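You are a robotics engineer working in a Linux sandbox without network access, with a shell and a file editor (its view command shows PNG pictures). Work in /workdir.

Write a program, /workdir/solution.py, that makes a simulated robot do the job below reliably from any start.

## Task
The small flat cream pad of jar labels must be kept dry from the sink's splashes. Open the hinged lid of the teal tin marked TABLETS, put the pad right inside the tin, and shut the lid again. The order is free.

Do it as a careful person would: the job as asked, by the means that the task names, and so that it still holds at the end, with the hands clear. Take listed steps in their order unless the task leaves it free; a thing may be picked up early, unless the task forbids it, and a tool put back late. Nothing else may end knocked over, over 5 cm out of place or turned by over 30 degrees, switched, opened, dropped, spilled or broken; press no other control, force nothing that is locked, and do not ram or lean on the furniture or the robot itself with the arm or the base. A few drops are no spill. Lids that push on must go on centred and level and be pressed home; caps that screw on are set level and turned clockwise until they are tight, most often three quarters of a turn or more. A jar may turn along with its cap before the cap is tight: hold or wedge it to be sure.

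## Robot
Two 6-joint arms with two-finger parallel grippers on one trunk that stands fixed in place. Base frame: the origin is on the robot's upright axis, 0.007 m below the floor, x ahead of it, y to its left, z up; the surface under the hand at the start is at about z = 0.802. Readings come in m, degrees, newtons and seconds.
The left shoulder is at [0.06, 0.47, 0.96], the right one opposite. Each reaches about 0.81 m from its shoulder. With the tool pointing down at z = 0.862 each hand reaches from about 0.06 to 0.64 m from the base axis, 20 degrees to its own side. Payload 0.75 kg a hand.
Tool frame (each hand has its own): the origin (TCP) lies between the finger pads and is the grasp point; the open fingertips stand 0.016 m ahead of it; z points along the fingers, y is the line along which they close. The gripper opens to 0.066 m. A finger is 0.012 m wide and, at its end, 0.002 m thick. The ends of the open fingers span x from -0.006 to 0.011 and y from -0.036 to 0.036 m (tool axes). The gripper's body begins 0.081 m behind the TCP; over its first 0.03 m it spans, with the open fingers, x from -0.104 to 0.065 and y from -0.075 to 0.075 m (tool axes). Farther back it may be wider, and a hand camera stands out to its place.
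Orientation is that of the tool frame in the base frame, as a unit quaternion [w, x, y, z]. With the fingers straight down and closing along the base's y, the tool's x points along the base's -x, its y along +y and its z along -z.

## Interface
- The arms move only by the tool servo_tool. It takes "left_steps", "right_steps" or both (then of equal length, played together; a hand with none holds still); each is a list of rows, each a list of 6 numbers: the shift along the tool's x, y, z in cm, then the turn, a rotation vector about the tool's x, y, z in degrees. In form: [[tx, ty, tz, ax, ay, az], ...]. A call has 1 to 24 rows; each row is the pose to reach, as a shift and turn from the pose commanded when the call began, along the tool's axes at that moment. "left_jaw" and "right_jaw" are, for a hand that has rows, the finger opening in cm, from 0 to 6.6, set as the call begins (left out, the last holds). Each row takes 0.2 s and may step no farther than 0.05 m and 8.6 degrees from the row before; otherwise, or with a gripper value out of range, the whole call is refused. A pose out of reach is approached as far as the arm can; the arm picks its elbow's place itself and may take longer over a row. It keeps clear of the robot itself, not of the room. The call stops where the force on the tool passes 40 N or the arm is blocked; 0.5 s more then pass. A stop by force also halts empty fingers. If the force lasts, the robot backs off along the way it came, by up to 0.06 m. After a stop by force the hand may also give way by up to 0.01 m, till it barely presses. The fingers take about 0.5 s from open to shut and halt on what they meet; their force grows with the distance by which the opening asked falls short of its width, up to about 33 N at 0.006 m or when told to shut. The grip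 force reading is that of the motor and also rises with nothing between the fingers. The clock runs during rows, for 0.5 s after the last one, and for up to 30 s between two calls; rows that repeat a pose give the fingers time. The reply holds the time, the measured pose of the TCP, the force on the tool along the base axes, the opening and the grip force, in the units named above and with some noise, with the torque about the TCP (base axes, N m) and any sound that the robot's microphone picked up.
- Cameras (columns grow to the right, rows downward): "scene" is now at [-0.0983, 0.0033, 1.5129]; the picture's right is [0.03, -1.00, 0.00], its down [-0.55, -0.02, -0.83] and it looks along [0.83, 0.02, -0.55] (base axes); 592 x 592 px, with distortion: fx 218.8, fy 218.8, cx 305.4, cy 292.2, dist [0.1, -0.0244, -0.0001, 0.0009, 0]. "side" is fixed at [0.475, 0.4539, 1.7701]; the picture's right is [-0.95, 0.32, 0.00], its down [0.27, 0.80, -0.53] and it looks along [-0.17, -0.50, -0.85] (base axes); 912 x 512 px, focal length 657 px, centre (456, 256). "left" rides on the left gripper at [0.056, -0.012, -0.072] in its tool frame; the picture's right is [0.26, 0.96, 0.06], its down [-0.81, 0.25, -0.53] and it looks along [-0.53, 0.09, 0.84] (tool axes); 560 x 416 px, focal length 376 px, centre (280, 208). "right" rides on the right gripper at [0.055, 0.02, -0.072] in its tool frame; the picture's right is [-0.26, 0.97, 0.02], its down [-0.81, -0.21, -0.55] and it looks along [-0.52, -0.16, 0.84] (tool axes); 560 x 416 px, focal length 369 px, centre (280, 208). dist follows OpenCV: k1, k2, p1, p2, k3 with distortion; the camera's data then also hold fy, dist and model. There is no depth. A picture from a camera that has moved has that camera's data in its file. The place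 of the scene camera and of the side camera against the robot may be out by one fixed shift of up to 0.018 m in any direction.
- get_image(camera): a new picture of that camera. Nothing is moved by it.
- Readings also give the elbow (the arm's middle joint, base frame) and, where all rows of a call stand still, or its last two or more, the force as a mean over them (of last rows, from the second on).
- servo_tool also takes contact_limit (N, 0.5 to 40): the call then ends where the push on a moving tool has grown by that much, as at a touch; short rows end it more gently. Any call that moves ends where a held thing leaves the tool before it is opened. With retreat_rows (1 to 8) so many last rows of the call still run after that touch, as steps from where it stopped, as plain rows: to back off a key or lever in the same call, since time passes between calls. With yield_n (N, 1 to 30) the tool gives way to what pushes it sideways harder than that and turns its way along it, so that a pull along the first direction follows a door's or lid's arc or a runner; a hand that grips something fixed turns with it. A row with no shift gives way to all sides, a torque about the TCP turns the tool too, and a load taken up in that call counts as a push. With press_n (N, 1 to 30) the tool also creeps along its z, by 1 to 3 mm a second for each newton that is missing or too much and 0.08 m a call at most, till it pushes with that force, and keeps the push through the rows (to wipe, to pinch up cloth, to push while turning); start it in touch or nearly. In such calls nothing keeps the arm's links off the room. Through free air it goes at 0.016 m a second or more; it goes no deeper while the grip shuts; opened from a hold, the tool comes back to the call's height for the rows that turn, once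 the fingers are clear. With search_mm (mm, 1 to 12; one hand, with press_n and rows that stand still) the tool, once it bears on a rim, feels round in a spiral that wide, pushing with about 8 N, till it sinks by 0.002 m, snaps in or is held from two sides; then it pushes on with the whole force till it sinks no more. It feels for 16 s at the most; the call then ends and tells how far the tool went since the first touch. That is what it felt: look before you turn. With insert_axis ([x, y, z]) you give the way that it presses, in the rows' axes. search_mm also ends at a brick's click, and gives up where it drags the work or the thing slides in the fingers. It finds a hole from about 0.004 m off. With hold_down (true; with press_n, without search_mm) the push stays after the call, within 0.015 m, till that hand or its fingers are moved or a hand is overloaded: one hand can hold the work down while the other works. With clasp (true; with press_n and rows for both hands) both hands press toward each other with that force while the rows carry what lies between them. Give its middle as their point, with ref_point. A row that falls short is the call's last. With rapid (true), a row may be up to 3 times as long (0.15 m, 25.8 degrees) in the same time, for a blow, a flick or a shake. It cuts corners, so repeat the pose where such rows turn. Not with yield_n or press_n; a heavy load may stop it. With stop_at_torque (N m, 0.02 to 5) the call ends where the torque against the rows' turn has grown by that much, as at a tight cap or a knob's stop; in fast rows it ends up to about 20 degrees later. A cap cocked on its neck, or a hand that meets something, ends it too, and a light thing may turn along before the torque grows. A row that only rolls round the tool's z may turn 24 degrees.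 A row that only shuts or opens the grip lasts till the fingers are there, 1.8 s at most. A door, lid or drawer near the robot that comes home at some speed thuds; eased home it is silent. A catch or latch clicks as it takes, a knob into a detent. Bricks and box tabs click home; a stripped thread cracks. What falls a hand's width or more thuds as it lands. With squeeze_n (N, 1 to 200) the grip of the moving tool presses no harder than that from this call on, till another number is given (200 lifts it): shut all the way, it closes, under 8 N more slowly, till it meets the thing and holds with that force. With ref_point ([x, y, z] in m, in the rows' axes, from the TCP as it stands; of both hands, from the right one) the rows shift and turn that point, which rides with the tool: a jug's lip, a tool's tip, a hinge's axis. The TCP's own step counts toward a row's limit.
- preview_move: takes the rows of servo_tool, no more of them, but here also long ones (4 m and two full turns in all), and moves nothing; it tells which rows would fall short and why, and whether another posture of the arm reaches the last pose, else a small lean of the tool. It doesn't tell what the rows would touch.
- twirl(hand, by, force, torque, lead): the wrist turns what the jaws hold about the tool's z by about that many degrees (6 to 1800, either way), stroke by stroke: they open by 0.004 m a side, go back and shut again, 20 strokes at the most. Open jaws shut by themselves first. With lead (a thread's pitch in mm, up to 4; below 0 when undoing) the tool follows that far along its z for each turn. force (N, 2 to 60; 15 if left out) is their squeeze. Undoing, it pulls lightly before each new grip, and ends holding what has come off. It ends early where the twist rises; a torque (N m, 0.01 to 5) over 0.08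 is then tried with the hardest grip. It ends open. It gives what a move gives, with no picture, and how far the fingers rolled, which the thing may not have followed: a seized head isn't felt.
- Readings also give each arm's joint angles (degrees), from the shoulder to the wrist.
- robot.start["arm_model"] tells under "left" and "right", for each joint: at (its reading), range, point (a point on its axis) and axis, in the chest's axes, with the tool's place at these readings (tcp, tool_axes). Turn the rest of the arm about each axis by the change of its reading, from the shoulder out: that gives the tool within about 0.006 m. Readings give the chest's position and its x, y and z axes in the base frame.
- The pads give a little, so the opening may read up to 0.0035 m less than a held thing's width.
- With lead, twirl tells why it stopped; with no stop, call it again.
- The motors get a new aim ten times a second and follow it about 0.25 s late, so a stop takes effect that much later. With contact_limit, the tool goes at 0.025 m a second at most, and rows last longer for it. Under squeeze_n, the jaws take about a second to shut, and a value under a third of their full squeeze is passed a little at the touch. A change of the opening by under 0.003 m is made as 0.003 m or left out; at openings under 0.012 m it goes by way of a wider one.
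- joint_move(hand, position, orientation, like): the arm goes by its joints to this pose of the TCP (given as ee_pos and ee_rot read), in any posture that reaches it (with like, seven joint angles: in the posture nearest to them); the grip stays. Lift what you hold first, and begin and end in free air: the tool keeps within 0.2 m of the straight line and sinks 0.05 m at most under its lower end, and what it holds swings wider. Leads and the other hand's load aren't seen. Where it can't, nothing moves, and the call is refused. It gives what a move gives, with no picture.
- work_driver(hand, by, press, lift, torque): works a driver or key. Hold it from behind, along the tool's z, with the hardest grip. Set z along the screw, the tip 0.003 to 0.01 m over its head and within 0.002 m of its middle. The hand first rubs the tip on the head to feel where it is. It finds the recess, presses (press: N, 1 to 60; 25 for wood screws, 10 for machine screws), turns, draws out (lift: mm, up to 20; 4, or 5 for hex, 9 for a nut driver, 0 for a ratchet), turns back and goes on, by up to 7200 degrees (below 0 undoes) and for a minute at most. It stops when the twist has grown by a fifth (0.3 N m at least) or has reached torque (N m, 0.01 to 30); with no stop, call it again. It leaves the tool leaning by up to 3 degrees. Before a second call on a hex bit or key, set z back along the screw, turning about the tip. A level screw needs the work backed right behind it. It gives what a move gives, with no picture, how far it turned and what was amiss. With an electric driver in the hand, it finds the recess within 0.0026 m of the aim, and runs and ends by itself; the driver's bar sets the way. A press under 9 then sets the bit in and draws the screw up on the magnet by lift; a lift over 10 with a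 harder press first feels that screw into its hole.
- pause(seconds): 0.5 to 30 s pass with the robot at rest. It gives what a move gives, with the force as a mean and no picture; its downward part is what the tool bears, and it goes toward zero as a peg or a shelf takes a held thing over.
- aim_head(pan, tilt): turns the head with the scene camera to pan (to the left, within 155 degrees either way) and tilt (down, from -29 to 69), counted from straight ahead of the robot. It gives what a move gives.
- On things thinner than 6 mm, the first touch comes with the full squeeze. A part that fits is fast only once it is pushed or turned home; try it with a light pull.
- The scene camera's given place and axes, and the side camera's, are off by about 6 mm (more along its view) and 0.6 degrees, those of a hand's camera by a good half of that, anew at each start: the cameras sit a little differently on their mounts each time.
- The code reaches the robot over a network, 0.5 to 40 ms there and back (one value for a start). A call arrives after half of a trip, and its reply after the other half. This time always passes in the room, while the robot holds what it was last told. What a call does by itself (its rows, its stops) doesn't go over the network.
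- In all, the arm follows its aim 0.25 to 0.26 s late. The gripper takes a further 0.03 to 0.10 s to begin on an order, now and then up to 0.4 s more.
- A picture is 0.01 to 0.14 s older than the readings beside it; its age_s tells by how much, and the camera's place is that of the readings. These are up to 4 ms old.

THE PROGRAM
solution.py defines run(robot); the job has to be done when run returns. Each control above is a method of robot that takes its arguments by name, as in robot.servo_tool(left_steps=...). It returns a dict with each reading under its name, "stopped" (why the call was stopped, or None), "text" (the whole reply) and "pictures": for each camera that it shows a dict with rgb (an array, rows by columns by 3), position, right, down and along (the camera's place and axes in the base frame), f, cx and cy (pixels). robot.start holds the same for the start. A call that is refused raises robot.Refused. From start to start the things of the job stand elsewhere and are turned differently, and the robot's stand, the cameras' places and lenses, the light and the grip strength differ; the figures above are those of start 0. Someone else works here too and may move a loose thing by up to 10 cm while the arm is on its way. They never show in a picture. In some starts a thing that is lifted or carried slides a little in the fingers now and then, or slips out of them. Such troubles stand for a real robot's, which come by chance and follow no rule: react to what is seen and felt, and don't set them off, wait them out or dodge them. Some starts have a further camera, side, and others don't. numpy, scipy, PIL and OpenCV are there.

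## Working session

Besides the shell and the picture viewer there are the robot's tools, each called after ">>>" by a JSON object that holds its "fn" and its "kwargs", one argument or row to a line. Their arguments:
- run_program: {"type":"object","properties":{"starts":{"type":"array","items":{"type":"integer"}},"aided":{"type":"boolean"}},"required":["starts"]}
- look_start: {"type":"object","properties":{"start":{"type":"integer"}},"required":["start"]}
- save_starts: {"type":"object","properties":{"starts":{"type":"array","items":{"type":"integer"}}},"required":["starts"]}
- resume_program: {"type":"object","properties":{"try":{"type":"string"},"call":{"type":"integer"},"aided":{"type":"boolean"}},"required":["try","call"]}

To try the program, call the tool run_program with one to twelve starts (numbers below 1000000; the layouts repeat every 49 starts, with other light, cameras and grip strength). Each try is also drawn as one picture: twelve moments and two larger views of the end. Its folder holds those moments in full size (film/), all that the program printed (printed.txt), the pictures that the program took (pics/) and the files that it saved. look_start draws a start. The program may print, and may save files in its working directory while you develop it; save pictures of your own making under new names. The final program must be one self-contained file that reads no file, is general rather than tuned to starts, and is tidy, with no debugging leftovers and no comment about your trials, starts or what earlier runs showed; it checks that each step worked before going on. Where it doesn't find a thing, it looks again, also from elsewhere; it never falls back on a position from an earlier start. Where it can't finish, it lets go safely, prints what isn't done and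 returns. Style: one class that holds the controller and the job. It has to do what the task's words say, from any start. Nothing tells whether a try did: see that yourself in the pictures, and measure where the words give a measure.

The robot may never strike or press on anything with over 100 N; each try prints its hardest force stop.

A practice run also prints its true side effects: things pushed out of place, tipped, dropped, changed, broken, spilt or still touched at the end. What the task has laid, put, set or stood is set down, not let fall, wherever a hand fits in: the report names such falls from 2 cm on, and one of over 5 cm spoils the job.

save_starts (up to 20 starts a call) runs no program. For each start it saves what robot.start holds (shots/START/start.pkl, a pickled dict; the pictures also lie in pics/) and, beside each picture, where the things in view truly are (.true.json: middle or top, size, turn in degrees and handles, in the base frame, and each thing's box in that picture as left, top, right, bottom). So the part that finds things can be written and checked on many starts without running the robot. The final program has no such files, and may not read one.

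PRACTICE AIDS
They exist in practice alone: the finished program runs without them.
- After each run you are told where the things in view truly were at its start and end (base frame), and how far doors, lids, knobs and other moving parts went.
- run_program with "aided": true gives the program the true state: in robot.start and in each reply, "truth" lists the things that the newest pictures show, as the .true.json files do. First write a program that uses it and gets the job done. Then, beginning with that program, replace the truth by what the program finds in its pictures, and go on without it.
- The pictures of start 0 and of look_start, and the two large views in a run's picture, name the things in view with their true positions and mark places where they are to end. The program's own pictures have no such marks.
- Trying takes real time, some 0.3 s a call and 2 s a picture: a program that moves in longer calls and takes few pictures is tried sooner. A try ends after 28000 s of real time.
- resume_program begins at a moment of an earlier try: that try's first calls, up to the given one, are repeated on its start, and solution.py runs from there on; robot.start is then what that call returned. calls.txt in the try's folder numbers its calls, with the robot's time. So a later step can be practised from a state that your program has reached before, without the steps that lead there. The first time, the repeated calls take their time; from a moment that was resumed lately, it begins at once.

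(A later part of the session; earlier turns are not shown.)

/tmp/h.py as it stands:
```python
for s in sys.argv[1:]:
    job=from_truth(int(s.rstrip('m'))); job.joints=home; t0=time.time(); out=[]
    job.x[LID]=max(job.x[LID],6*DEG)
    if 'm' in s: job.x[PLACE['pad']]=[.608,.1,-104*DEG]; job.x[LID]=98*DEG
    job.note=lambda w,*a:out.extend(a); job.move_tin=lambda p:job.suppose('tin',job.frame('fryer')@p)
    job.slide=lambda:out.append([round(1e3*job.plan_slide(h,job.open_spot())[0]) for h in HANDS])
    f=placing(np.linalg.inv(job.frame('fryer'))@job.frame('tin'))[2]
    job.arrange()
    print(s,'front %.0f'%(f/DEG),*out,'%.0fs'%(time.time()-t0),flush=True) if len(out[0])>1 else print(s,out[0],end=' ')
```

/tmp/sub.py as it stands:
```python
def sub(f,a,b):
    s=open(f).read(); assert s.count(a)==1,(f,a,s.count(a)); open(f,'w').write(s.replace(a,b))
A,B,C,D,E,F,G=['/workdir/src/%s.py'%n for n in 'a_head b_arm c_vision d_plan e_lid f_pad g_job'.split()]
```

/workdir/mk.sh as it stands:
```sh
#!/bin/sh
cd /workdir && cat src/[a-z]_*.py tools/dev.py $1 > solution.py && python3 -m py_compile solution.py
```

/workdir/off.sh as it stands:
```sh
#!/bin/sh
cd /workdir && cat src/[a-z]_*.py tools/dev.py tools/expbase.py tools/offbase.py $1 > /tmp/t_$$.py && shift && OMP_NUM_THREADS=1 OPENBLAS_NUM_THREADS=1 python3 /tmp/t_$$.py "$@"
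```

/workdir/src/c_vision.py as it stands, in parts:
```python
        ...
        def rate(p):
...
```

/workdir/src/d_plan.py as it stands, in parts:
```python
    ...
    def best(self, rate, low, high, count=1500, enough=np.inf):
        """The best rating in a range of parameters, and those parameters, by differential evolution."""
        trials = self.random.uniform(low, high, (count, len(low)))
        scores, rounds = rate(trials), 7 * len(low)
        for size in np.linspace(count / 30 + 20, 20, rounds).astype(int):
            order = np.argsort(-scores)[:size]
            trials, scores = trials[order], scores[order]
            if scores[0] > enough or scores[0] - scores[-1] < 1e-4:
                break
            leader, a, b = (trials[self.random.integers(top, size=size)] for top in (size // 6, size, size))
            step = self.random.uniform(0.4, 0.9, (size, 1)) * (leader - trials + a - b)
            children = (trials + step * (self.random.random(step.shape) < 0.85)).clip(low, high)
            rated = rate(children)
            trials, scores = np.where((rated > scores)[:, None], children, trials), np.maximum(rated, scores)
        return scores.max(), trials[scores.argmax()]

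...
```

```bash
cd /workdir && cat src/c_vision.py
```

```text
    # ---------------------------------------------------------------- seeing

    @staticmethod
    def camera_frame(picture):
        frame = np.eye(4)
        frame[:3] = np.transpose([picture[key] for key in ("right", "down", "along", "position")])
        return frame

    def take(self, camera):
        """A new picture, with the state of the hand that took it."""
        view = dict(self.robot.get_image(camera=camera)["pictures"][camera], camera=camera)
        if camera in HANDS:
            view.update(joints=self.read_joints(camera), jaw=self.jaw(camera))
        return view

    def view_tool(self, view, x):
        return forward(view["camera"], view["joints"] + x[OFFSETS[view["camera"]]])

    def eye(self, view, x):
        """The true frame of the camera."""
        camera = view["camera"]
        error = shift(*x[MOUNT[camera]][:3])
        error[:3, :3] = Rotation.from_rotvec(x[MOUNT[camera]][3:]).as_matrix()
        if camera in HANDS:
            return self.view_tool(view, x) @ self.bracket[camera] @ error
        return self.camera_frame(view) @ error

    def project(self, view, x, points):
        """The pixels of points, and their depths."""
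        local = carry(np.linalg.inv(self.eye(view, x)), points)
        depth = np.maximum(local[:, 2:], 0.005)
        plane = local[:, :2] / depth
        if view.get("dist") is not None:
            k1, k2 = view["dist"][:2]
            r2 = np.minimum((plane ** 2).sum(1, keepdims=True), 3)
            plane = plane * (1 + k1 * r2 + k2 * r2 ** 2)
        focal = [view["f"], view.get("fy") or view["f"]]
        return plane * focal + [view["cx"], view["cy"]], depth[:, 0]

    def frame(self, thing, x=None):
        """The frame in the middle of a thing's underside."""
        x = self.x if x is None else x
        px, py, yaw = columns(x[..., PLACE[thing]])
        frame = shift(px, py, x[..., COUNTER]) @ turn(2, yaw)
        height, pitch, roll = columns(x[..., POISE])
        return frame @ shift(z=height) @ turn(1, pitch) @ turn(0, roll) if thing == "pad" else frame

    def lid_frame(self, angle, x=None):
        return self.frame("tin", x) @ shift(*HINGE) @ turn(1, -np.asarray(angle))

    def lid_up(self):
        return bool(self.x[LID] > 60 * DEG)

    def parts(self, thing, view, x):
        """The corners of each convex part of a thing."""
        if thing == "fingers":
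            return [carry(self.view_tool(view, x), part) for part in fingers(view["jaw"], 2)]
        frame = self.frame(thing, x)
        if thing == "fryer":
            return [carry(frame, COUNTER_CORNERS), carry(frame, FRYER_CORNERS)]
        if thing == "pad":
            return [carry(frame, PAD_CORNERS)]
        lid = self.lid_frame(x[..., LID], x)
        return [carry(frame, BODY_CORNERS), carry(lid, LID_CORNERS), carry(lid, TAB_CORNERS),
                carry(frame, LABEL_CORNERS), carry(lid, ROD_CORNERS)]

    def features(self, thing, view, x):
        """The parts that show: each with its kind of likeness and the parts that may cover it."""
        if thing == "pad":
            return [(0, 0, [])]
        if thing != "tin":
            return [(0, 0, [1]), (1, 0, [0])]
        eye = (np.linalg.inv(self.frame("tin", x)) @ self.eye(view, x))[:3, 3]
        features = [(0, 0, [1, 2]), (1, 0, [0, 2]), (2, 1, [])]
        if eye[0] > TIN_DEPTH / 2 + 0.15 * np.linalg.norm(eye):
            features.append((3, 2, [1, 2]))
        if eye[0] < HINGE[0] - eye[2] * max(0.15, np.sin(x[LID] - 1)) and view["camera"] in HANDS:
            features.append((4, 1, []))
        return features

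    def screens(self, thing, view, x):
        """The boxes that stand between the camera and a thing."""
        boxes = {"pad": self.open_tin(), "tin": [block(self.frame("fryer"), *bounds) for bounds in SCREENS]}
        rays = np.linspace(self.parts(thing, view, x)[0], self.eye(view, x)[:3, 3], 200)[8:].reshape(-1, 3)
        return [box for box in boxes.get(thing, []) if gap(rays, box).min() < 0.001]

    def hidden(self, view, screens):
        """The pixels that the arms and some boxes cover."""
        mask = np.zeros(view["rgb"].shape[:2], np.uint8)
        covers = [box_corners(box) for box in screens]
        if view["camera"] in HANDS:
            covers += [carry(self.view_tool(view, self.x), part) for part in fingers(view["jaw"])]
        for corners in covers:
            pixels, depth = self.project(view, self.x, corners)
            if depth.max() > 0.01:
                cv2.fillConvexPoly(mask, cv2.convexHull(pixels.clip(-4000, 4000).astype(np.int32)), 1)
        for hand in set(HANDS) - {view["camera"]}:
            centres, radii = arm_balls(hand, self.joints(hand), self.jaw(hand))
            for pixel, depth, radius in zip(*self.project(view, self.x, centres), radii):
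                if depth > radius + 0.02:
                    cv2.circle(mask, tuple(pixel.astype(int)), int(view["f"] * (radius + 0.004) / depth), 1, -1)
        return cv2.dilate(mask, np.ones((11, 11) if view["camera"] in HANDS else (3, 3))) > 0

    def likeness(self, thing, view, screens):
        """Images that step down by about one where a part of the thing ends; NaN where it is hidden."""
        smooth = cv2.GaussianBlur(view["rgb"].astype(np.float32), (0, 0), 0.7)
        red, green, blue = columns(smooth)
        cyan = 0.6 * green + 0.4 * blue
        teal = np.clip((cyan - red) / (cyan + red + 25), -0.04, 0.2) / 0.1
        brass = np.clip((red - blue) / (red + blue + 20), -0.1, 1) / 0.25
        cream = np.log(red + 20) / 0.6
        dark = -np.log(red + green + blue + 30) / 0.5
        likeness = np.dstack({"tin": [teal, brass, cream], "pad": [cream] * 3}.get(thing, [dark] * 3))
        if thing != "fingers":
            likeness[self.hidden(view, screens)] = np.nan
        return likeness

    def outline(self, thing, view, x):
        """Points on the parts' outlines: weights of the corners, pixels, outward normals and kinds."""
        parts = self.parts(thing, view, x)
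        pixels, depth = self.project(view, x, np.vstack(parts))
        first = np.cumsum([0] + [len(part) for part in parts])
        hulls = [a + cv2.convexHull(pixels[a:b].astype(np.float32), returnPoints=False).ravel()
                 for a, b in zip(first, first[1:])]
        sides = [pixels[np.roll(hull, -1)] - pixels[hull] for hull in hulls]
        lengths = [np.hypot(*side.T) + 1e-9 for side in sides]
        outward = [side[:, ::-1] * [1, -1] / length[:, None] for side, length in zip(sides, lengths)]
        spacing = 4 if view["camera"] in HANDS or thing == "fryer" else 1.5
        found = []
        for part, kind, covers in self.features(thing, view, x):
            counts = np.minimum(lengths[part] / spacing + 0.4, 80).astype(int)
            side = np.repeat(np.arange(len(counts)), counts)
            along = np.concatenate([(np.arange(count) + 0.5) / count for count in counts])
            a, b = hulls[part][side], np.roll(hulls[part], -1)[side]
            points, normals = pixels[a] + along[:, None] * sides[part][side], outward[part][side]
            keep = np.minimum(depth[a], depth[b]) > 0.01
            if thing == "fingers":
                keep &= np.minimum(a % 8, b % 8) < 4
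            for other in covers:
                beyond = (points + 0.5 * spacing * normals)[:, None] - pixels[hulls[other]]
                keep &= (beyond * outward[other]).sum(-1).max(1) > 0.3 * spacing
            share = (along * depth[a] / (along * depth[a] + (1 - along) * depth[b]))[:, None]
            weights = (1 - share) * np.eye(len(pixels))[a] + share * np.eye(len(pixels))[b]
            found.append((weights[keep], points[keep], normals[keep], np.full(keep.sum(), kind)))
        return [np.concatenate(column) for column in zip(*found)]

    def slopes(self, thing, view, x, weights):
        """How the outline's pixels move with each unknown."""
        def pixels(state):
            return self.project(view, state, weights @ np.vstack(self.parts(thing, view, state)))[0]

        camera = view["camera"]
        used = np.r_[MOUNT[camera], OFFSETS.get(camera, slice(0, 0)), COUNTER, POISE if thing == "pad" else LID,
                     PLACE.get(thing, slice(0, 0))]
        slopes, points = np.zeros((len(weights), 2, UNKNOWNS)), pixels(x)
        for i in used:
            slopes[:, :, i] = (pixels(x + 1e-5 * np.eye(UNKNOWNS)[i]) - points) / 1e-5
        return slopes

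    def coarse_match(self, likeness, points, normals, kinds, slopes, doubt):
        """The likely change of the unknowns that lays the outline best on the picture."""
        values, vectors = np.linalg.eigh(doubt)
        root = vectors * np.sqrt(values.clip(0))
        _, sizes, modes = np.linalg.svd((slopes @ root).reshape(-1, UNKNOWNS), full_matrices=False)
        basis = root @ modes[:7].T
        motion = np.float32(slopes @ basis).reshape(-1, basis.shape[1])
        blur = np.clip(sizes[0] / np.sqrt(len(points)) / 4, 0.8, 9)
        best = np.zeros((1, basis.shape[1]), np.float32)
        for spread in (1.4, 0.6, 0.35, 0.2, 0.1):
            smooth = cv2.GaussianBlur(likeness, (0, 0), blur / 2)
            trials = best[self.random.integers(len(best), size=1000)]
            trials[20:] += spread * self.random.normal(size=trials[20:].shape)
            moved = points + (trials @ motion.T).reshape(len(trials), -1, 2)
            steps = sample(smooth, moved - blur * normals) - sample(smooth, moved + blur * normals)
            steps = np.nan_to_num(steps[:, np.arange(len(points)), kinds]).clip(-1, 1)
            best = trials[np.argsort(0.002 * (trials ** 2).sum(1) - steps.mean(1))[:6]]
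            blur = max(0.8, 0.7 * blur)
        return basis @ best[0]

    @staticmethod
    def edges(colour, likeness, points, normals, kinds, reach):
        """The way along each normal to the thing's edge, and how clear that edge is."""
        way, rows = np.arange(-reach - 3, reach + 3.1, 0.5), np.arange(len(points))
        across = normals[:, None, None, ::-1] * [1, -1] * np.array([[-1], [0], [1]])
        grid = points[:, None, None] + way[:, None, None] * normals[:, None, None] + across
        colours, likes = sample(colour, grid).mean(2), sample(likeness, grid).mean(2)[rows, :, kinds]
        contrast = np.nan_to_num(np.linalg.norm(colours[:, 8:-4] - colours[:, 4:-8], axis=-1))
        score = contrast * np.nan_to_num(likes[:, :-12] - likes[:, 12:]).clip(0, 1)
        peak = score[:, 1:-1].argmax(1) + 1
        a, b, c = (contrast[rows, peak + k] for k in (-1, 0, 1))
        fraction = np.clip(0.5 * (a - c) / np.minimum(a - 2 * b + c, -1e-6), -1, 1)
        strength = score[rows, peak]
        return way[6:-6][peak] + 0.5 * fraction, np.minimum(strength / 20, 1) * (strength > 3)

    def match(self, thing, view, prior, doubt):
        """Fit the thing's outline to a picture: the share that fits, the estimate and its doubt."""
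        likeness, colour = self.likeness(thing, view, self.screens(thing, view, prior)), view["rgb"].astype(np.float32)
        if thing in ("fingers", "tin"):
            colour = 16 * np.sqrt(colour + (4 if thing == "fingers" else 20))
        x, information = prior.copy(), np.linalg.inv(doubt)
        for reach in (0, 8, 5, 3, 3) if view["camera"] in HANDS else (0, 2, 2, 1.5):
            outline = self.outline(thing, view, x)
            seen = np.isfinite(sample(likeness, outline[1])[:, 0]) if len(outline[1]) else np.zeros(0)
            if seen.sum() < 16:
                return 0.0, prior, doubt
            weights, points, normals, kinds = (column[seen] for column in outline)
            slopes = self.slopes(thing, view, x, weights)
            if not reach:
                few = slice(None, None, len(points) // 100 + 1)
                x += self.coarse_match(likeness, points[few], normals[few], kinds[few], slopes[few], doubt)
                continue
            gaps, clarity = self.edges(colour, likeness, points, normals, kinds, reach)
            slope = np.einsum("na,nak->nk", normals, slopes)
            scale, change = max(0.75, reach / 3), np.zeros(UNKNOWNS)
            for _ in range(5):
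                miss = (gaps - slope @ change) / scale
                weight = (0.02 if thing == "fryer" else 0.15) * clarity / (1 + miss ** 2) / scale ** 2
                total = information + slope.T @ (weight[:, None] * slope)
                change = np.linalg.solve(total, slope.T @ (weight * gaps) - information @ (x - prior))
            x += change
        self.dbg[x.tobytes()] = (thing, view, x, points, points + gaps[:, None] * normals, miss, clarity)  # DEV
        share = np.mean((np.abs(miss) < 1.6) * np.minimum(3 * clarity, 1))
        self.dbg[x.tobytes()] += ((x - prior) @ information @ (x - prior),)  # DEV
        far_fetched = thing == "pad" and (x - prior) @ information @ (x - prior) > 40
        if far_fetched or thing == "tin" and self.front_votes + self.front_agrees(view, x) < 0:
            share /= 2
        return share, x, np.linalg.inv(total)

    def front_agrees(self, view, x):
        """Whether the label shows on the tin's front and not on its back: 1 or -1, and 0 if neither is in sight."""
        eye = (np.linalg.inv(self.frame("tin", x)) @ self.eye(view, x))[:3, 3]
        if abs(eye[0]) < TIN_DEPTH / 2 + 0.25 * np.linalg.norm(eye):
            return 0
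        side = np.sign(eye[0])
        spots = grid([side * 500 * TIN_DEPTH], range(-50, 51, 5), (15, 21, 29, 42), 0)[:, :3]
        red = np.where(self.hidden(view, self.screens("tin", view, x)), np.nan, view["rgb"][..., 0] + np.float32(8))
        red = sample(red, self.project(view, x, carry(self.frame("tin", x), spots))[0]).reshape(-1, 4)
        red = red[np.isfinite(red).all(1)]
        if len(red) < 10:
            return 0
        return side * np.sign(np.median(red[:, :3].max(1) / red[:, 3]) - 1.65)

    def observe(self, thing, view, needed, guesses=None):
        """Take over the best fit of a thing if enough of its outline is there; gives that share."""
        fits = []
        for guess in guesses or [(self.x, self.P)] * 3:
            fits.append(self.match(thing, view, *guess))
            if fits[-1][0] > (0.95 if guesses and thing == "tin" else 0.85):
                break
        share, x, doubt = max(fits, key=lambda fit: fit[0])
        self.note('observe', thing, view["camera"], share, x, [round(float(f[0]), 2) for f in fits])  # DEV
        if share >= needed:
            self.x, self.P = x, doubt
            self.front_votes += thing == "tin" and self.front_agrees(view, x)
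        return share

    def search(self, thing, view, frame, low, high, screens=()):
        """The unknowns and their doubt with the thing where its hull fits best, within bounds in a frame.

        The bounds are those of x, y, yaw and a slope: the lid's angle, the pad's pitch or, if negative, its roll.
        """
        size = {"fryer": 0.02, "tin": 0.007, "pad": 0.005}[thing] * view["f"]
        blur = max(1.2, size / np.linalg.norm((self.eye(view, self.x) - frame)[:3, 3]))
        likeness = cv2.GaussianBlur(self.likeness(thing, view, screens)[..., 0], (0, 0), blur / 2)
        directions = turn(2, np.arange(24) * np.pi / 12)[:, :2, 0]

        def unknowns(p):
            px, py, yaw, slope = p.T
            x = np.tile(self.x, (len(p), 1))
            x[:, PLACE[thing]] = np.transpose(placing(frame @ shift(px, py) @ turn(2, yaw)))
            if thing == "tin":
                x[:, LID] = slope
            if thing == "pad":
                tilts = np.c_[slope, -slope].clip(0)
                x[:, POISE] = np.c_[frame[2, 3] - self.x[COUNTER] + np.sin(tilts) @ PAD_SIZE[:2] / 2, tilts]
            return x

        def rate(p):
            corners = np.concatenate(self.parts(thing, view, unknowns(p))[:2], 1)
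            pixels = self.project(view, self.x, corners.reshape(-1, 3))[0].reshape(len(p), -1, 2)
            hull = np.take_along_axis(pixels, (pixels @ directions.T).argmax(1)[..., None], 1)
            sides = np.roll(hull, -1, 1) - hull
            lengths = np.linalg.norm(sides, axis=-1, keepdims=True) + 1e-6
            points = hull[:, :, None] + sides[:, :, None] * np.linspace(0.1, 0.9, 5)[:, None]
            out = blur * (sides[..., ::-1] * [1, -1] / lengths)[:, :, None]
            steps = sum(np.nan_to_num(sample(likeness, points - k * out) - sample(likeness, points + k * out))
                        .clip(-2, 2) for k in (1, 3))
            return (steps * lengths).mean(2).sum(1) / lengths.sum((1, 2))

        doubt = forgotten(self.P, PLACE[thing], [0.012, 0.012, 0.08])
        if thing == "tin":
            doubt = forgotten(doubt, LID, 0.15)
        if thing == "pad":
            doubt = forgotten(doubt, POISE, TILTED if low[3] < high[3] else FLAT)
        return unknowns(self.best(rate, low, high, 3000)[1][None])[0], doubt

    def loosen(self, index, spread):
        """Allow for a change of some unknowns."""
        index = np.r_[index]
        self.P[index, index] += np.square(spread)

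    def suppose(self, thing, frame):
        """Take a thing to be at about this frame."""
        self.x[PLACE[thing]] = placing(frame)
        self.loosen(PLACE[thing], [0.004, 0.004, 3 * DEG])
        if thing == "pad":
            self.x[POISE] = frame[2, 3] - self.x[COUNTER], -np.arcsin(frame[2, 0]), np.arctan2(*frame[2, 1:3])
            self.P = forgotten(self.P, POISE, TILTED if self.x[POISE][0] > 0.002 else FLAT)

    def guesses(self, thing, view):
        """Search a picture for a thing anew, in each way that it may stand or lie."""
        counter, tin = self.frame("fryer"), self.frame("tin")
        if thing == "fryer":
            yield from [self.search(thing, view, shift(z=self.x[COUNTER]), (0.4, -0.3, -1, 0), (0.9, 0.5, 1, 0))] * 2
        elif thing == "tin":
            yaw, swing = placing(np.linalg.inv(counter) @ tin)[2], np.pi / (2 if self.front_votes > 0 else 1)
            for low, high in ((0.35, 1.75), (0, 0.35)):
                x, doubt = self.search(thing, view, counter, (-0.28, -0.24, yaw - swing, low),
                                       (-0.05, 0.2, yaw + swing, high))
                yield x, doubt
            if self.front_votes < 1:
                yield x + np.pi * np.eye(UNKNOWNS)[PLACE[thing]][2], doubt
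        else:
            yield self.search(thing, view, counter, (-0.28, -0.24, 0, 0), (-0.03, 0.2, np.pi, 0), self.tin())
            if view["camera"] not in HANDS:
                return
            if self.lid_up():
                for low, high in ((0, 0), (0, 0.9), (-0.9, 0)):
                    yield self.search(thing, view, tin @ shift(z=TABLETS_TOP), (-0.055, -0.075, -np.pi, low),
                                      (0.055, 0.075, np.pi, high))
            for level, low, high in ((0, 0.3, 1.2), (0, -1.3, -0.3), (TIN_HEIGHT, -0.1, 0.1)):
                yield self.search(thing, view, tin @ shift(z=level), (-0.1, -0.12, -np.pi, low),
                                  (0.1, 0.12, np.pi, high))

    def locate(self, thing, view):
        """Find a thing where it was or, if that fits clearly better, elsewhere. False if it isn't found."""
        needed, anew = {"fryer": (0.4, 0.4), "tin": (0.42, 0.52), "pad": (0.62, 0.73)}[thing]
        share = thing in self.seen and self.observe(thing, view, needed)
        anew = max(anew, share + 0.12)
        if share < 0.8 and self.observe(thing, view, anew, self.guesses(thing, view)) >= anew:
            self.seen.add(thing)
            return True
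        return share >= needed

    def refine(self, thing, view):
        """Refine the estimates by a picture of part of a thing. False if enough should show and doesn't fit."""
        points = self.outline(thing, view, self.x)[1]
        likeness = self.likeness(thing, view, self.screens(thing, view, self.x))
        shown = len(points) and np.isfinite(sample(likeness, points)[:, 0]).sum()
        return shown < 60 or self.observe(thing, view, 0.45) >= 0.45

    def look(self, hand, thing):
        """Take a close look at a thing just before touching it."""
        if not self.refine(thing, self.take(hand)) and thing == "pad":
            raise Trouble("the pad isn't where it was seen")

    def inspect(self, hand, thing, near=None):
        """Look at all of a thing with a hand's camera; near are the joint angles of a move planned for it."""
        for _ in range(3):
            self.travel(hand, self.viewpoint(hand, thing, self.joints(hand) if near is None else near), 0.035)
            before, lid, view = self.frame(thing), self.x[LID], self.take(hand)
            if thing == "pad":
                self.refine("tin", view)
            if not self.locate(thing, view):
                break
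            moved, turned = distance(before, self.frame(thing))
            if moved < 0.015 and abs(self.x[LID] - lid) < 15 * DEG and (turned < 8 * DEG or near is None):
                return
            if near is not None:
                break
        raise Trouble(f"the {thing} isn't where it was seen")
```

```bash
cd /workdir && cat src/e_lid.py; cat tools/dev.py; cat tools/pr.sh tools/ev.sh
```

```text
    # ---------------------------------------------------------------- moving the tin

    def mark_tin(self):
        """Remember where on the counter the tin stood before it was first touched."""
        if self.tin_place is None:
            self.tin_place = np.linalg.inv(self.frame("fryer")) @ self.frame("tin")

    def way(self, goal):
        """Frames of the tin on its way to a goal, by the spot where it has room to turn."""
        counter = self.frame("fryer")
        (x0, y0, first), (x1, y1, last) = placing(np.linalg.inv(counter) @ self.frame("tin")), placing(goal)
        last = first + (last - first + np.pi) % (2 * np.pi) - np.pi
        x, y = TURNING_SPOT if abs(last - first) > 12 * DEG else (x0, y0)
        stops = np.array([(x0, y0, first), (x, y0, first), (x, y, first), (x, y, last), (x, y1, last), (x1, y1, last)])
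        done = np.r_[0, np.linalg.norm(np.diff(stops, axis=0) * [1, 1, 0.1], axis=1).cumsum()]
        x, y, yaw = (np.interp(np.linspace(0, done[-1], int(done[-1] / 0.02) + 3), done, c) for c in stops.T)
        return counter @ shift(x, y) @ turn(2, yaw)

    @staticmethod
    def clamping(hand, tin, p):
        """Tools whose lower finger touches a wall of the tin, its outward normal, and the tip's distance from it."""
        face, along, heading, tilt, flip, roll = columns(p)
        depth, width = np.where(face % 2, TIN_WIDTH, TIN_DEPTH), np.where(face % 2, TIN_DEPTH, TIN_WIDTH)
        wall = (tin @ turn(2, (face + 1 - SIDE[hand]) * np.pi / 2)
                @ shift(depth / 2, SIDE[hand] * along * width, CLAMP_HEIGHT))
        tip = (pointing(SIDE[hand] * heading - placing(wall)[2], tilt, flip * np.pi / 2 + roll)
               @ shift(*-FINGER[0].mean(0) * [1, 0, 1]))
        x, _, z = columns(carry(tip, mirrored(FINGER_BALLS[:42, :3], -flip)))
        nearest = np.where(z < TIN_HEIGHT + LID_THICKNESS - CLAMP_HEIGHT, x, 1).min(-1)
        return wall @ shift(-nearest) @ tip @ shift(y=flip * JAW_OPEN / 2), wall[..., :3, 0], -nearest

    def plan_drag(self, goal):
        """A rating, each hand's way to touch the tin, and the share of the way that they can go so."""
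        tins = self.way(goal)
        faces = [face for face in range(4) if (tins[0] @ turn(2, face * np.pi / 2))[1, 0] > 0.2]
        p = np.array([[(*spot, *pose) for pose in product(np.linspace(-1.9, -0.7, 5), (0.7, 0.9, 1.1), (-1, 1), (0,))]
                      for spot in product(faces, (-0.35, -0.27, 0.27, 0.35))])
        scores = {}
        for hand in HANDS:
            tools, _, overhang = self.clamping(hand, tins[:16], p[:, :, None])
            q = inverse(hand, np.stack([tools, tools @ shift(z=-0.04)], -3)).reshape(-1, 2, 6)
            margins = (self.margin(hand, q, JAW_OPEN, []) + self.comfort(q)).reshape(overhang.shape)
            scores[hand] = np.minimum.accumulate(margins + np.minimum(0.007 - overhang, 0), -1)
        stops = np.arange(len(tins[:16]))
        total = sum(score.max(1) for score in scores.values()) - (stops < 2)
        spot, stop = np.unravel_index((total + 0.0008 * stops + 0.003 * (stops == len(tins) - 1)).argmax(), total.shape)
        return (total[spot, stop], {hand: p[spot, scores[hand][spot, :, stop].argmax()] for hand in HANDS},
                stop / (len(tins) - 1))

    def drag(self, goal):
        """Slide the tin between the fingertips of both hands towards a goal, as far as they reach."""
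        def standing_off(hand, back):
            return self.clamping(hand, self.frame("tin"), plans[hand])[0] @ shift(z=-back)

        def squeezing(hand, tins):
            tools, outward, _ = self.clamping(hand, tins, plans[hand])
            path = inverse(hand, shift(*(self.tool(hand) - tools[0])[:2, 3]) @ tools)
            return [q + deflection(q, FINGERTIP * UP, -CLAMP_FORCE * normal) for q, normal in zip(path, outward)]

        score, plans, share = self.plan_drag(goal)
        self.note('drag', round(1e3 * score), round(share, 2), plans)  # DEV
        if score < -0.025:
            raise Trouble("the hands can't take the tin between them")
        for hand in sorted(HANDS, key=self.parked):
            self.inspect(hand, "tin", inverse(hand, standing_off(hand, 0)))
            self.travel(hand, inverse(hand, standing_off(hand, 0.04)))
        for hand in HANDS:
            self.look(hand, "tin")
            self.settle(hand, standing_off(hand, 0.006), 0.002)
        self.mark_tin()
        tins = self.way(goal)
        tins = tins[:1 + round(share * (len(tins) - 1))]
        for stretch in (tins[:1], tins[:1], tins):
            self.drive({hand: squeezing(hand, stretch) for hand in HANDS}, 0.008, free=False)
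            self.probe('dragged', {hand: self.clamping(hand, stretch[-1], plans[hand])[0] for hand in HANDS})  # DEV
        misses = sum(distance(self.clamping(hand, tins, plans[hand])[0], self.tool(hand))[0] for hand in HANDS)
        self.suppose("tin", tins[misses.argmin()])
        self.touched_tin(self.x[LID])
        self.withdraw({hand: self.tool(hand) @ shift(z=-0.04) for hand in HANDS})
        self.inspect("left", "tin")

    def move_tin(self, goal, way=0.03, angle=16 * DEG):
        """Bring the tin to within a way and an angle of a frame on the counter."""
        def there():
            moved, turned = distance(self.frame("tin"), self.frame("fryer") @ goal)
            return moved < way and turned < angle

        if not there():
            self.lower_lid()
            self.repeat(lambda: self.drag(goal), there, "the tin can't be moved", 5)

    # ---------------------------------------------------------------- the catch

    @staticmethod
    def lever(p):
        """Tools with the lower fingertip's foremost corner at the origin, and how far they rise under the tab."""
        flip, heading, slope, roll, across = columns(p)
        flip = np.copysign(1, flip)
        tool = pointing(np.pi + heading, np.pi / 2 - slope, flip * np.pi / 2 + roll)
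        pad = carry(tool, mirrored(FINGER_PAD + [0, JAW_OPEN / 2, 0], -flip))
        corner = lowest(pad, 0)
        x, y, z = columns(pad - corner[..., None, :])
        covered = (x < TAB_OVERHANG - 0.003) & (np.abs(y + across[..., None]) < TAB_WIDTH / 2)
        return shift(y=across) @ shift(*columns(-corner)) @ tool, np.where(covered, z, -0.01).max(-1)

    def prying(self, p):
        """Tools whose lower finger lies under the tab, with its tip just off the front wall."""
        tool, rise = self.lever(p)
        return self.frame("tin") @ shift(TIN_DEPTH / 2 + 0.003, 0, HINGE[2] + 0.001 - rise) @ tool

    def plan_pry(self, hand):
        def rate(p):
            tool = self.prying(p)
            low = shift(z=-0.006) @ tool
            q = inverse(hand, np.stack([self.beside(low, 0.035, 0), low, shift(z=0.025) @ tool], 1))
            rubbing = clearance(arm_balls(hand, q[:, 1], JAW_OPEN), self.tin_body())
            return (self.margin(hand, q, JAW_OPEN, self.loose_pad()) + self.comfort(q)
                    + 3 * np.minimum(rubbing - 0.002, 0) + 0.03 * (np.abs(tool[:, 2, 1]) - 1)
                    - 0.2 * np.abs(p[:, 4]) - 0.001 * p[:, 1] ** 2)

        return self.best(rate, [-1, -1.25, 0, -0.5, -0.01], [1, 1.25, 0.7, 0.5, 0.01], 800)

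    def holding(self, p):
        """Tools with one fingertip on the lid by the hinge and the other finger behind the tin."""
        across, heading, tilt, roll, jaw = columns(p)
        tool = pointing(heading, tilt, roll)
        ahead = np.copysign(1, tool[..., 0, 1] + tool[..., 2, 1])
        finger = carry(shift(y=jaw / 2), FINGER_BALLS[:, :3])
        front, rear = (carry(tool, mirrored(finger, side)) for side in (ahead, -ahead))
        foot, hook = lowest(front), lowest(rear)
        edge = np.where(rear[..., 2] < foot[..., 2:] + 0.001, rear[..., 0], -0.1).max(-1)
        corner = np.stack([edge, (foot + hook)[..., 1] / 2, foot[..., 2]], -1)
        return (self.lid_frame(0) @ shift(0.001, across, LID_THICKNESS) @ shift(*columns(-corner)) @ tool,
                foot - corner, hook - corner)

    def plan_hold(self, hand, other):
        def rate(p):
            tool, foot, hook = self.holding(p)
            q = inverse(hand, np.stack([tool, self.beside(tool, -0.014, 0.004), self.beside(tool, -0.014, 0.035)], 1))
            fit = (np.abs(foot[:, 0] - 0.011) + np.abs(hook[:, 2] + 0.011)
                   + 0.3 * np.abs(hook[:, 0]) + 0.1 * np.abs(hook[:, 1]))
            return (self.margin(hand, q, 0.03, self.loose_pad(), other) + 2 * self.comfort(q)
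                    - 0.1 * np.abs(p[:, 0]) - fit)

        return self.best(rate, [-0.035, -2.4, 0, -np.pi, 0.012], [0.035, 2.4, 1.2, np.pi, 0.04])

    def beside(self, tool, ahead, up):
        """Tools shifted towards the tin's front and upward."""
        return shift(*self.frame("tin")[:3, :3] @ [ahead, 0, up]) @ tool

    def plan_release(self, hand):
        score, pry = self.plan_pry(hand)
        if score < -0.03:
            return score, pry, None
        holding, hold = self.plan_hold(OTHER[hand], inverse(hand, self.prying(pry)))
        return score + holding, pry, hold

    def release_catch(self, push, press):
        """Lift the tab with one finger, while the other hand pushes the tin's hinge ahead and presses it down."""
        def prying(ahead, up):
            return self.beside(self.prying(pry), ahead, up)

        def holding(ahead, up):
            return self.beside(self.holding(hold)[0], ahead, up)

        hand, pry, hold = self.choose(self.plan_release, "release the catch")
        holder = OTHER[hand]
        self.park(hand)
        self.inspect(holder, "tin", inverse(holder, holding(0, 0)))
        self.travel(holder, inverse(holder, holding(-0.014, 0.035)))
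        self.inspect(hand, "tin", inverse(hand, prying(0, 0)))
        self.travel(hand, inverse(hand, prying(0.035, -0.006)))
        self.look(hand, "tin")
        self.look(holder, "tin")
        self.mark_tin()
        self.grip(holder, hold[4])
        self.settle(holder, holding(-0.012, 0.004))
        self.line(holder, holding(0.001, 0.002), 0.005)
        self.line(holder, holding(0.002, -0.003), 0.005, free=False)
        force = push * self.frame("tin")[:3, 0] - press * UP
        for effort in (0.4, 0.7, 1, 1):
            q = self.joints(holder)
            self.drive({holder: [q + deflection(q, 0.012 * UP, effort * force)]}, 0.006, free=False, steady=holder)
            self.probe(('hold', effort), {holder: holding(0, 0)})  # DEV
        self.suppose("tin", shift(*(self.tool(holder) - holding(0, 0))[:3, 3]) @ self.frame("tin"))
        self.look(hand, "tin")
        self.settle(hand, prying(0.001, -0.006))
        for up in (0.012, 0.02, 0.028, 0.036):
            done = self.line(hand, prying(0, up), 0.004, free=False)
            self.probe(('lift', up), {hand: prying(0, 0), holder: holding(0, 0)})  # DEV
            if not done or self.tool(hand)[2, 3] > prying(0, 0.009)[2, 3]:
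                break
        self.withdraw({hand: prying(0, 0.018)})
        self.drive({holder: [self.joints(holder)]}, 0.01, free=False, steady=holder)
        self.withdraw({holder: holding(-0.014, 0.035)})
        self.withdraw({hand: prying(0.002, -0.005)})
        self.withdraw({hand: prying(0.035, -0.004)})
        self.touched_tin(5 * DEG)
        self.grip(holder, JAW_OPEN)
        self.park(holder)
        self.inspect(hand, "tin")

    def touched_tin(self, angle):
        """Allow for the tin having shifted, with its lid now at about this angle."""
        self.x[LID] = angle
        self.P = forgotten(self.P, LID, 8 * DEG)
        self.suppose("tin", self.frame("tin"))

    # ---------------------------------------------------------------- the lid

    def widest(self):
        """How far to open the lid: past upright as far as the fryer lets it."""
        angles = np.linspace(90 * DEG, LID_OPEN, 9)
        points = carry(self.lid_frame(angles), grid((40, 65, 90, 113), range(-75, 76, 15), (5,), 0)[:, :3])
        return angles[clearance((points, 0), self.room()) > 0].max(initial=angles[0])

    def swinging(self, p, first, last):
        """Tools on the way in, at the lid as one finger swings it, and on the way out; and the lid's angles."""
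        share = np.linspace(0, 1, 10)
        angle, sense = first + share * (last - first), np.sign(last - first)
        flip, reach, across, slack = columns(p[:, None, :4])
        flip = np.copysign(1, flip)
        deeper = np.clip((angle - first - 8 * DEG) / (18 * DEG), 0, 1) if sense > 0 else 1
        tip = (shift(reach + deeper * (reach.clip(0, 0.098) - reach),
                     across + deeper * (across.clip(-0.06, 0.06) - across))
               @ turn(1, angle) @ pointing(*columns(p[:, None, 4:7] + share[:, None] * p[:, None, 7:]))
               @ shift(*-FINGER[0].mean(0) * [1, 0, 1]))
        finger = carry(tip, mirrored(FINGER_BALLS[:, :3], flip))
        rise = np.where(under_lid(finger) > -0.002, sense * finger[..., 2], 0).max(-1)
        face = 0 if sense > 0 else LID_THICKNESS
        tools = shift(z=face - sense * rise) @ tip @ shift(y=-flip * JAW_OPEN / 2)
        inside, away = shift(z=-sense * slack) @ tools[:, :1], shift(z=-sense * 0.015) @ tools[:, -1:]
        way_in = shift(*columns(-inside[..., :2, 2] * np.array([[0.035], [0.012]]))) @ inside
        angle = np.r_[[first] * 3, angle, last]
        return self.lid_frame(angle) @ np.concatenate([way_in, inside, tools, away], 1), angle

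    def plan_swing(self, hand, first, last):
        def rate(p):
            tools, angle = self.swinging(p, first, last)
            q = inverse(hand, tools)
            angle[3:-1] += np.sign(last - first) * 6 * DEG
            boxes = self.tin_body() + self.tin_lid(angle) + self.loose_pad()
            wanted = np.r_[0.01, [0.004] * 3, [0.008] * 10]
            return (self.margin(hand, q, JAW_OPEN, boxes, wanted=wanted) + 0.5 * self.comfort(q)
                    + 2 * np.minimum(under_lid(p[:, 1:3]) - 0.008, 0)
                    + 0.05 * np.minimum(p[:, 1] - 0.098, 0) - 0.0005 * np.abs(p[:, 7:]).sum(1))

        return self.best(rate, [-1, 0.06, -0.07, 0.003, -np.pi, 0, -np.pi, -0.7, -0.7, -0.7],
                         [1, 0.12, 0.07, 0.02, np.pi, 1.6, np.pi, 0.7, 0.7, 0.7], 2500)

    def swing(self, last):
        """Swing the lid to an angle with one finger."""
        def tools():
            return self.swinging(p[None], self.x[LID], last)[0][0]

        hand, p = self.choose(lambda hand: self.plan_swing(hand, self.x[LID], last), "swing the lid")
        self.park(OTHER[hand])
        self.inspect(hand, "tin", inverse(hand, tools()[0]))
        self.travel(hand, inverse(hand, tools()[0]))
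        self.look(hand, "tin")
        self.mark_tin()
        self.settle(hand, tools()[1], 0.0015)
        self.drive({hand: inverse(hand, tools()[2:-2])}, 0.01, free=False)
        self.line(hand, tools()[-2], 0.004, free=False)
        self.probe('swung', {hand: tools()[-2]})  # DEV
        self.withdraw({hand: tools()[-1]})
        self.touched_tin(last)
        self.inspect(hand, "tin")

    def pressing(self, p, angle=0.0):
        """Tools whose shut fingertips stand on the lid."""
        reach, across, heading, tilt, roll = columns(p)
        return (self.lid_frame(angle) @ shift(reach, across, LID_THICKNESS) @ turn(1, angle)
                @ standing(pointing(heading, tilt, roll)))

    def plan_press(self, hand):
        def rate(p):
            q = inverse(hand, shift(z=np.array([0, 0.04])) @ self.pressing(p)[:, None])
            return (self.margin(hand, q, 0, self.loose_pad()) + 2 * self.comfort(q)
                    + 0.1 * (p[:, 0] - 0.098) - 0.03 * np.abs(p[:, 1]) - 0.003 * p[:, 3] ** 2)

        return self.best(rate, [0.06, -0.06, -np.pi, 0, -np.pi], [0.098, 0.06, np.pi, 1.1, np.pi], 800)

    def press_home(self):
        """Press the lid down into its catch."""
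        hand, p = self.choose(self.plan_press, "press the lid")
        self.park(OTHER[hand])
        if self.parked(hand):
            self.inspect(hand, "tin", inverse(hand, self.pressing(p)))
        self.travel(hand, inverse(hand, shift(z=0.04) @ self.pressing(p, self.x[LID])))
        self.look(hand, "tin")
        self.grip(hand, 0)
        self.settle(hand, shift(z=0.008) @ self.pressing(p, self.x[LID]), 0.002)
        q = inverse(hand, self.pressing(p))
        for force in range(5, 31, 5):
            done = self.drive({hand: [q + deflection(q, FINGERTIP * UP, -force * UP)]}, 0.004, free=False)
            clicked = "click" in self.reading["text"]
            self.probe(force, {hand: self.pressing(p)})  # DEV
            if clicked or not done:
                break
        self.withdraw({hand: shift(z=0.04) @ self.pressing(p)})
        self.grip(hand, JAW_OPEN)
        self.touched_tin(DEG)
        self.inspect(hand, "tin")
        self.shut = self.x[LID] < (1.5 if clicked else 0.8) * DEG


import pickle, time
np.set_printoptions(precision=4, suppress=True, linewidth=170)
class Rec:
    def __init__(s, robot):
        s.r = robot; s.start = robot.start; s.log = [robot.start]; s.Refused = robot.Refused; s.truth = {}; s.see(robot.start)
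    def see(s, r):
        for t in (r.get('truth') or []):
            if isinstance(t, dict): s.truth[t['name']] = t
    def __getattr__(s, name):
        def f(**k):
            r = getattr(s.r, name)(**k); s.see(r); s.log.append(dict(r, _call=(name, k)))
            if r.get('stopped'): open('fits.txt', 'a').write(f"{len(s.log) - 1} STOP {r['stopped'][:70]} {r['left_force']} {r['right_force']}\n")
            for l in r.get('text', '').split('\n'):
                if 'sound' in l.lower() or 'heard' in l.lower(): open('fits.txt', 'a').write(f"{len(s.log) - 1} {l}\n")
            return r
        return f
    def tin(s):
        t = s.truth['tablets tin']; l = s.truth['tablets tin lid']
        return np.array([*t['centre'][:2], np.radians(t['yaw'] - 90), np.radians(l['now']), t['foot_top_z'][0]])
    def pad(s):
        t = s.truth['pad of jar labels']; return np.array([*t['centre'][:2], np.radians(t['yaw'])])
def draw(job, d):
    thing, view, x, points, found, miss, clarity = d[:7]
    im = (255 * (view['rgb'][:, :, ::-1] / 255.) ** .7).astype('u1').copy(); k = 1; o = np.zeros(2)
    if view['camera'] == 'scene':
        k = 1 if thing == 'fryer' else 4; o = points.mean(0) - np.array([280, 208]) / k
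        im = cv2.warpAffine(im, np.array([[k, 0, -k * o[0]], [0, k, -k * o[1]]]), (560, 416), flags=cv2.INTER_CUBIC)
    for X in job.parts(thing, view, x)[:3]:
        cv2.polylines(im, [cv2.convexHull(((job.project(view, x, X)[0].clip(-4000, 4000) - o) * k * 16).astype('i4'))], True, (0, 0, 255), 1, cv2.LINE_AA, 4)
    for q, m, c in zip((found - o) * k, miss, clarity):
        if c > 0: cv2.circle(im, tuple(q.round().astype(int)), 1, (0, 255, 0) if abs(m) < 1.6 else (255, 0, 255), -1)
    return im
def note(job, what, *a):
    n = len(job.robot.log) - 1
    if what == 'observe':
        thing, cam, share, x, shares = a; d = job.dbg.get(x.tobytes()); job.dbg = {}
        s = f'{n} {thing}/{cam} {shares}'
        if thing == 'fingers': s += ' mount %s' % np.round(x[MOUNT[cam]][:3] * 1000, 1)
        else:
            s += ' at %.3f %.3f %.0f z0 %.3f lid %.1f' % (*x[PLACE[thing]][:2], x[PLACE[thing]][2] / DEG, x[COUNTER], x[LID] / DEG)
            if thing == 'pad': s += ' poise %s' % np.round(x[POISE] * [1000, 1 / DEG, 1 / DEG])
            if cam in HANDS and d:
                rel = lambda x: (np.linalg.inv(job.frame(thing, x)) @ job.view_tool(d[1], x))[:3, 3]
                s += ' rel %s' % np.round((rel(x) - rel(job.x)) * 1000)
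        if d: s += ' S%.0f' % d[7]
        job.last = s; job.im = d and draw(job, d)
        if not hasattr(job, 'offline'):
            open('fits.txt', 'a').write(s + '\n')
            if d: cv2.imwrite(f'fit_{n:03d}_{thing}_{cam}.jpg', job.im)
    elif not hasattr(job, 'offline'): open('fits.txt', 'a').write(' '.join(map(str, (n, what, *a))) + '\n')
LabelsIntoTin.note = note
def probe(job, tag, goals):
    rec = job.robot; F = job.frame('tin')[:3, :3].T; I = lambda v: ','.join('%.0f' % a for a in v); s = ''
    for h, T in goals.items(): s += f" {h[0]} {I(F @ (job.tool(h) - T)[:3, 3] * 1000)} F {I(F @ job.reading[h + '_force'])} w {job.jaw(h) * 1000:.1f}"
    if rec.truth:
        rec.see(rec.r.get_image(camera='scene')); rec.log.append(dict(_call=('probe', 0))); t = rec.truth['tablets tin']
        s += f" | tin {t['centre']} {t['yaw']} {t.get('tilt', '')} lid {rec.truth['tablets tin lid']['now']}"
    job.note(tag, s)
LabelsIntoTin.probe = probe
def run(robot):
    rec = Rec(robot); t0 = time.time(); c0 = time.process_time()
    try: LabelsIntoTin(rec).work()
    finally:
        pickle.dump(rec.log, open('log.pkl', 'wb')); open('fits.txt', 'a').write('%d calls %.0f s cpu %.0f\n' % (len(rec.log), time.time() - t0, time.process_time() - c0))
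#!/bin/sh
# probes of runs with a prefix
for d in /workdir/runs/$1*; do echo "== ${d##*/}"; grep -vE "^[0-9]+ (tin|pad|fingers|fryer)/" $d/fits.txt | grep -E "${2:-.}" | sed -e 's/(array.*//' -e 's/stopped in row//' -e 's/; the comm.*//' -e "s/[()',]\+ */ /g" -e 's/  */ /g' | cut -c1-130; done
#!/bin/sh
# short events of runs with a prefix
for d in /workdir/runs/$1*; do echo "== ${d##*/}"; grep -E "TROUBLE|STOP|relay|release|put the|lay |calls|heard" $d/fits.txt | sed -e 's/(array.*//' -e 's/stopped in row//' -e 's/; the comm.*//' -e 's/| tin.*//' | cut -c1-110 | tr '\n' ';'; echo; done
```

```bash
cd /workdir && python3 - <<'E'
exec(open('/tmp/sub.py').read())
sub(D,"""        scores, rounds = rate(trials), 7 * len(low)
        for size in np.linspace(count / 30 + 20, 20, rounds).astype(int):""","""        scores = np.concatenate([rate(batch) for batch in np.array_split(trials, count // 100)])
        for size in np.linspace(count / 30 + 20, 20, 7 * len(low)).astype(int):""")
E
(./off.sh /tmp/h.py 26 27 28 29 30 31 32 33 34 35 36 37 > /tmp/o1.txt 2>&1 &) ; ./off.sh /tmp/h.py 38 39 40 41 42 43 44 45 46 47 48 > /tmp/o2.txt 2>&1; sleep 20; cat /tmp/o1.txt; echo; cat /tmp/o2.txt; ./mk.sh
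```

```text
26 [-1] 27 front -19 [-63, -65, -6] 50 False 14s
28 [-4] 29 front -89 [-76, -56, -55, -4] 160 True [-1, -135] 28s
30 front 2 [-34, -8] 2 True [0, -9] 20s
31 [-1] 32 [-1] 33 [-2] 34 front -99 [-43, -45, -4] 160 False 16s
35 [-9] 36 front -88 [-50, -59, -4] 160 False 18s
37 [-3] 
38 front 92 [-16, -6] 92 True [-1, -2] 15s
39 [-2] 40 front -173 [-18, -14, -5] 160 False 13s
41 front 78 [-25, -4] 78 True [-1, -135] 10s
42 front -161 [-85, -6] -161 True [-3, -135] 11s
43 front -137 [-46, -40, -5] 160 False 31s
44 front -115 [-38, -37, -4] 160 False 18s
45 front -152 [-86, -8] -152 True [-2, -135] 11s
46 [-3] 47 front -35 [-64, -61, -5] 50 False 18s
48 [-1] 
```

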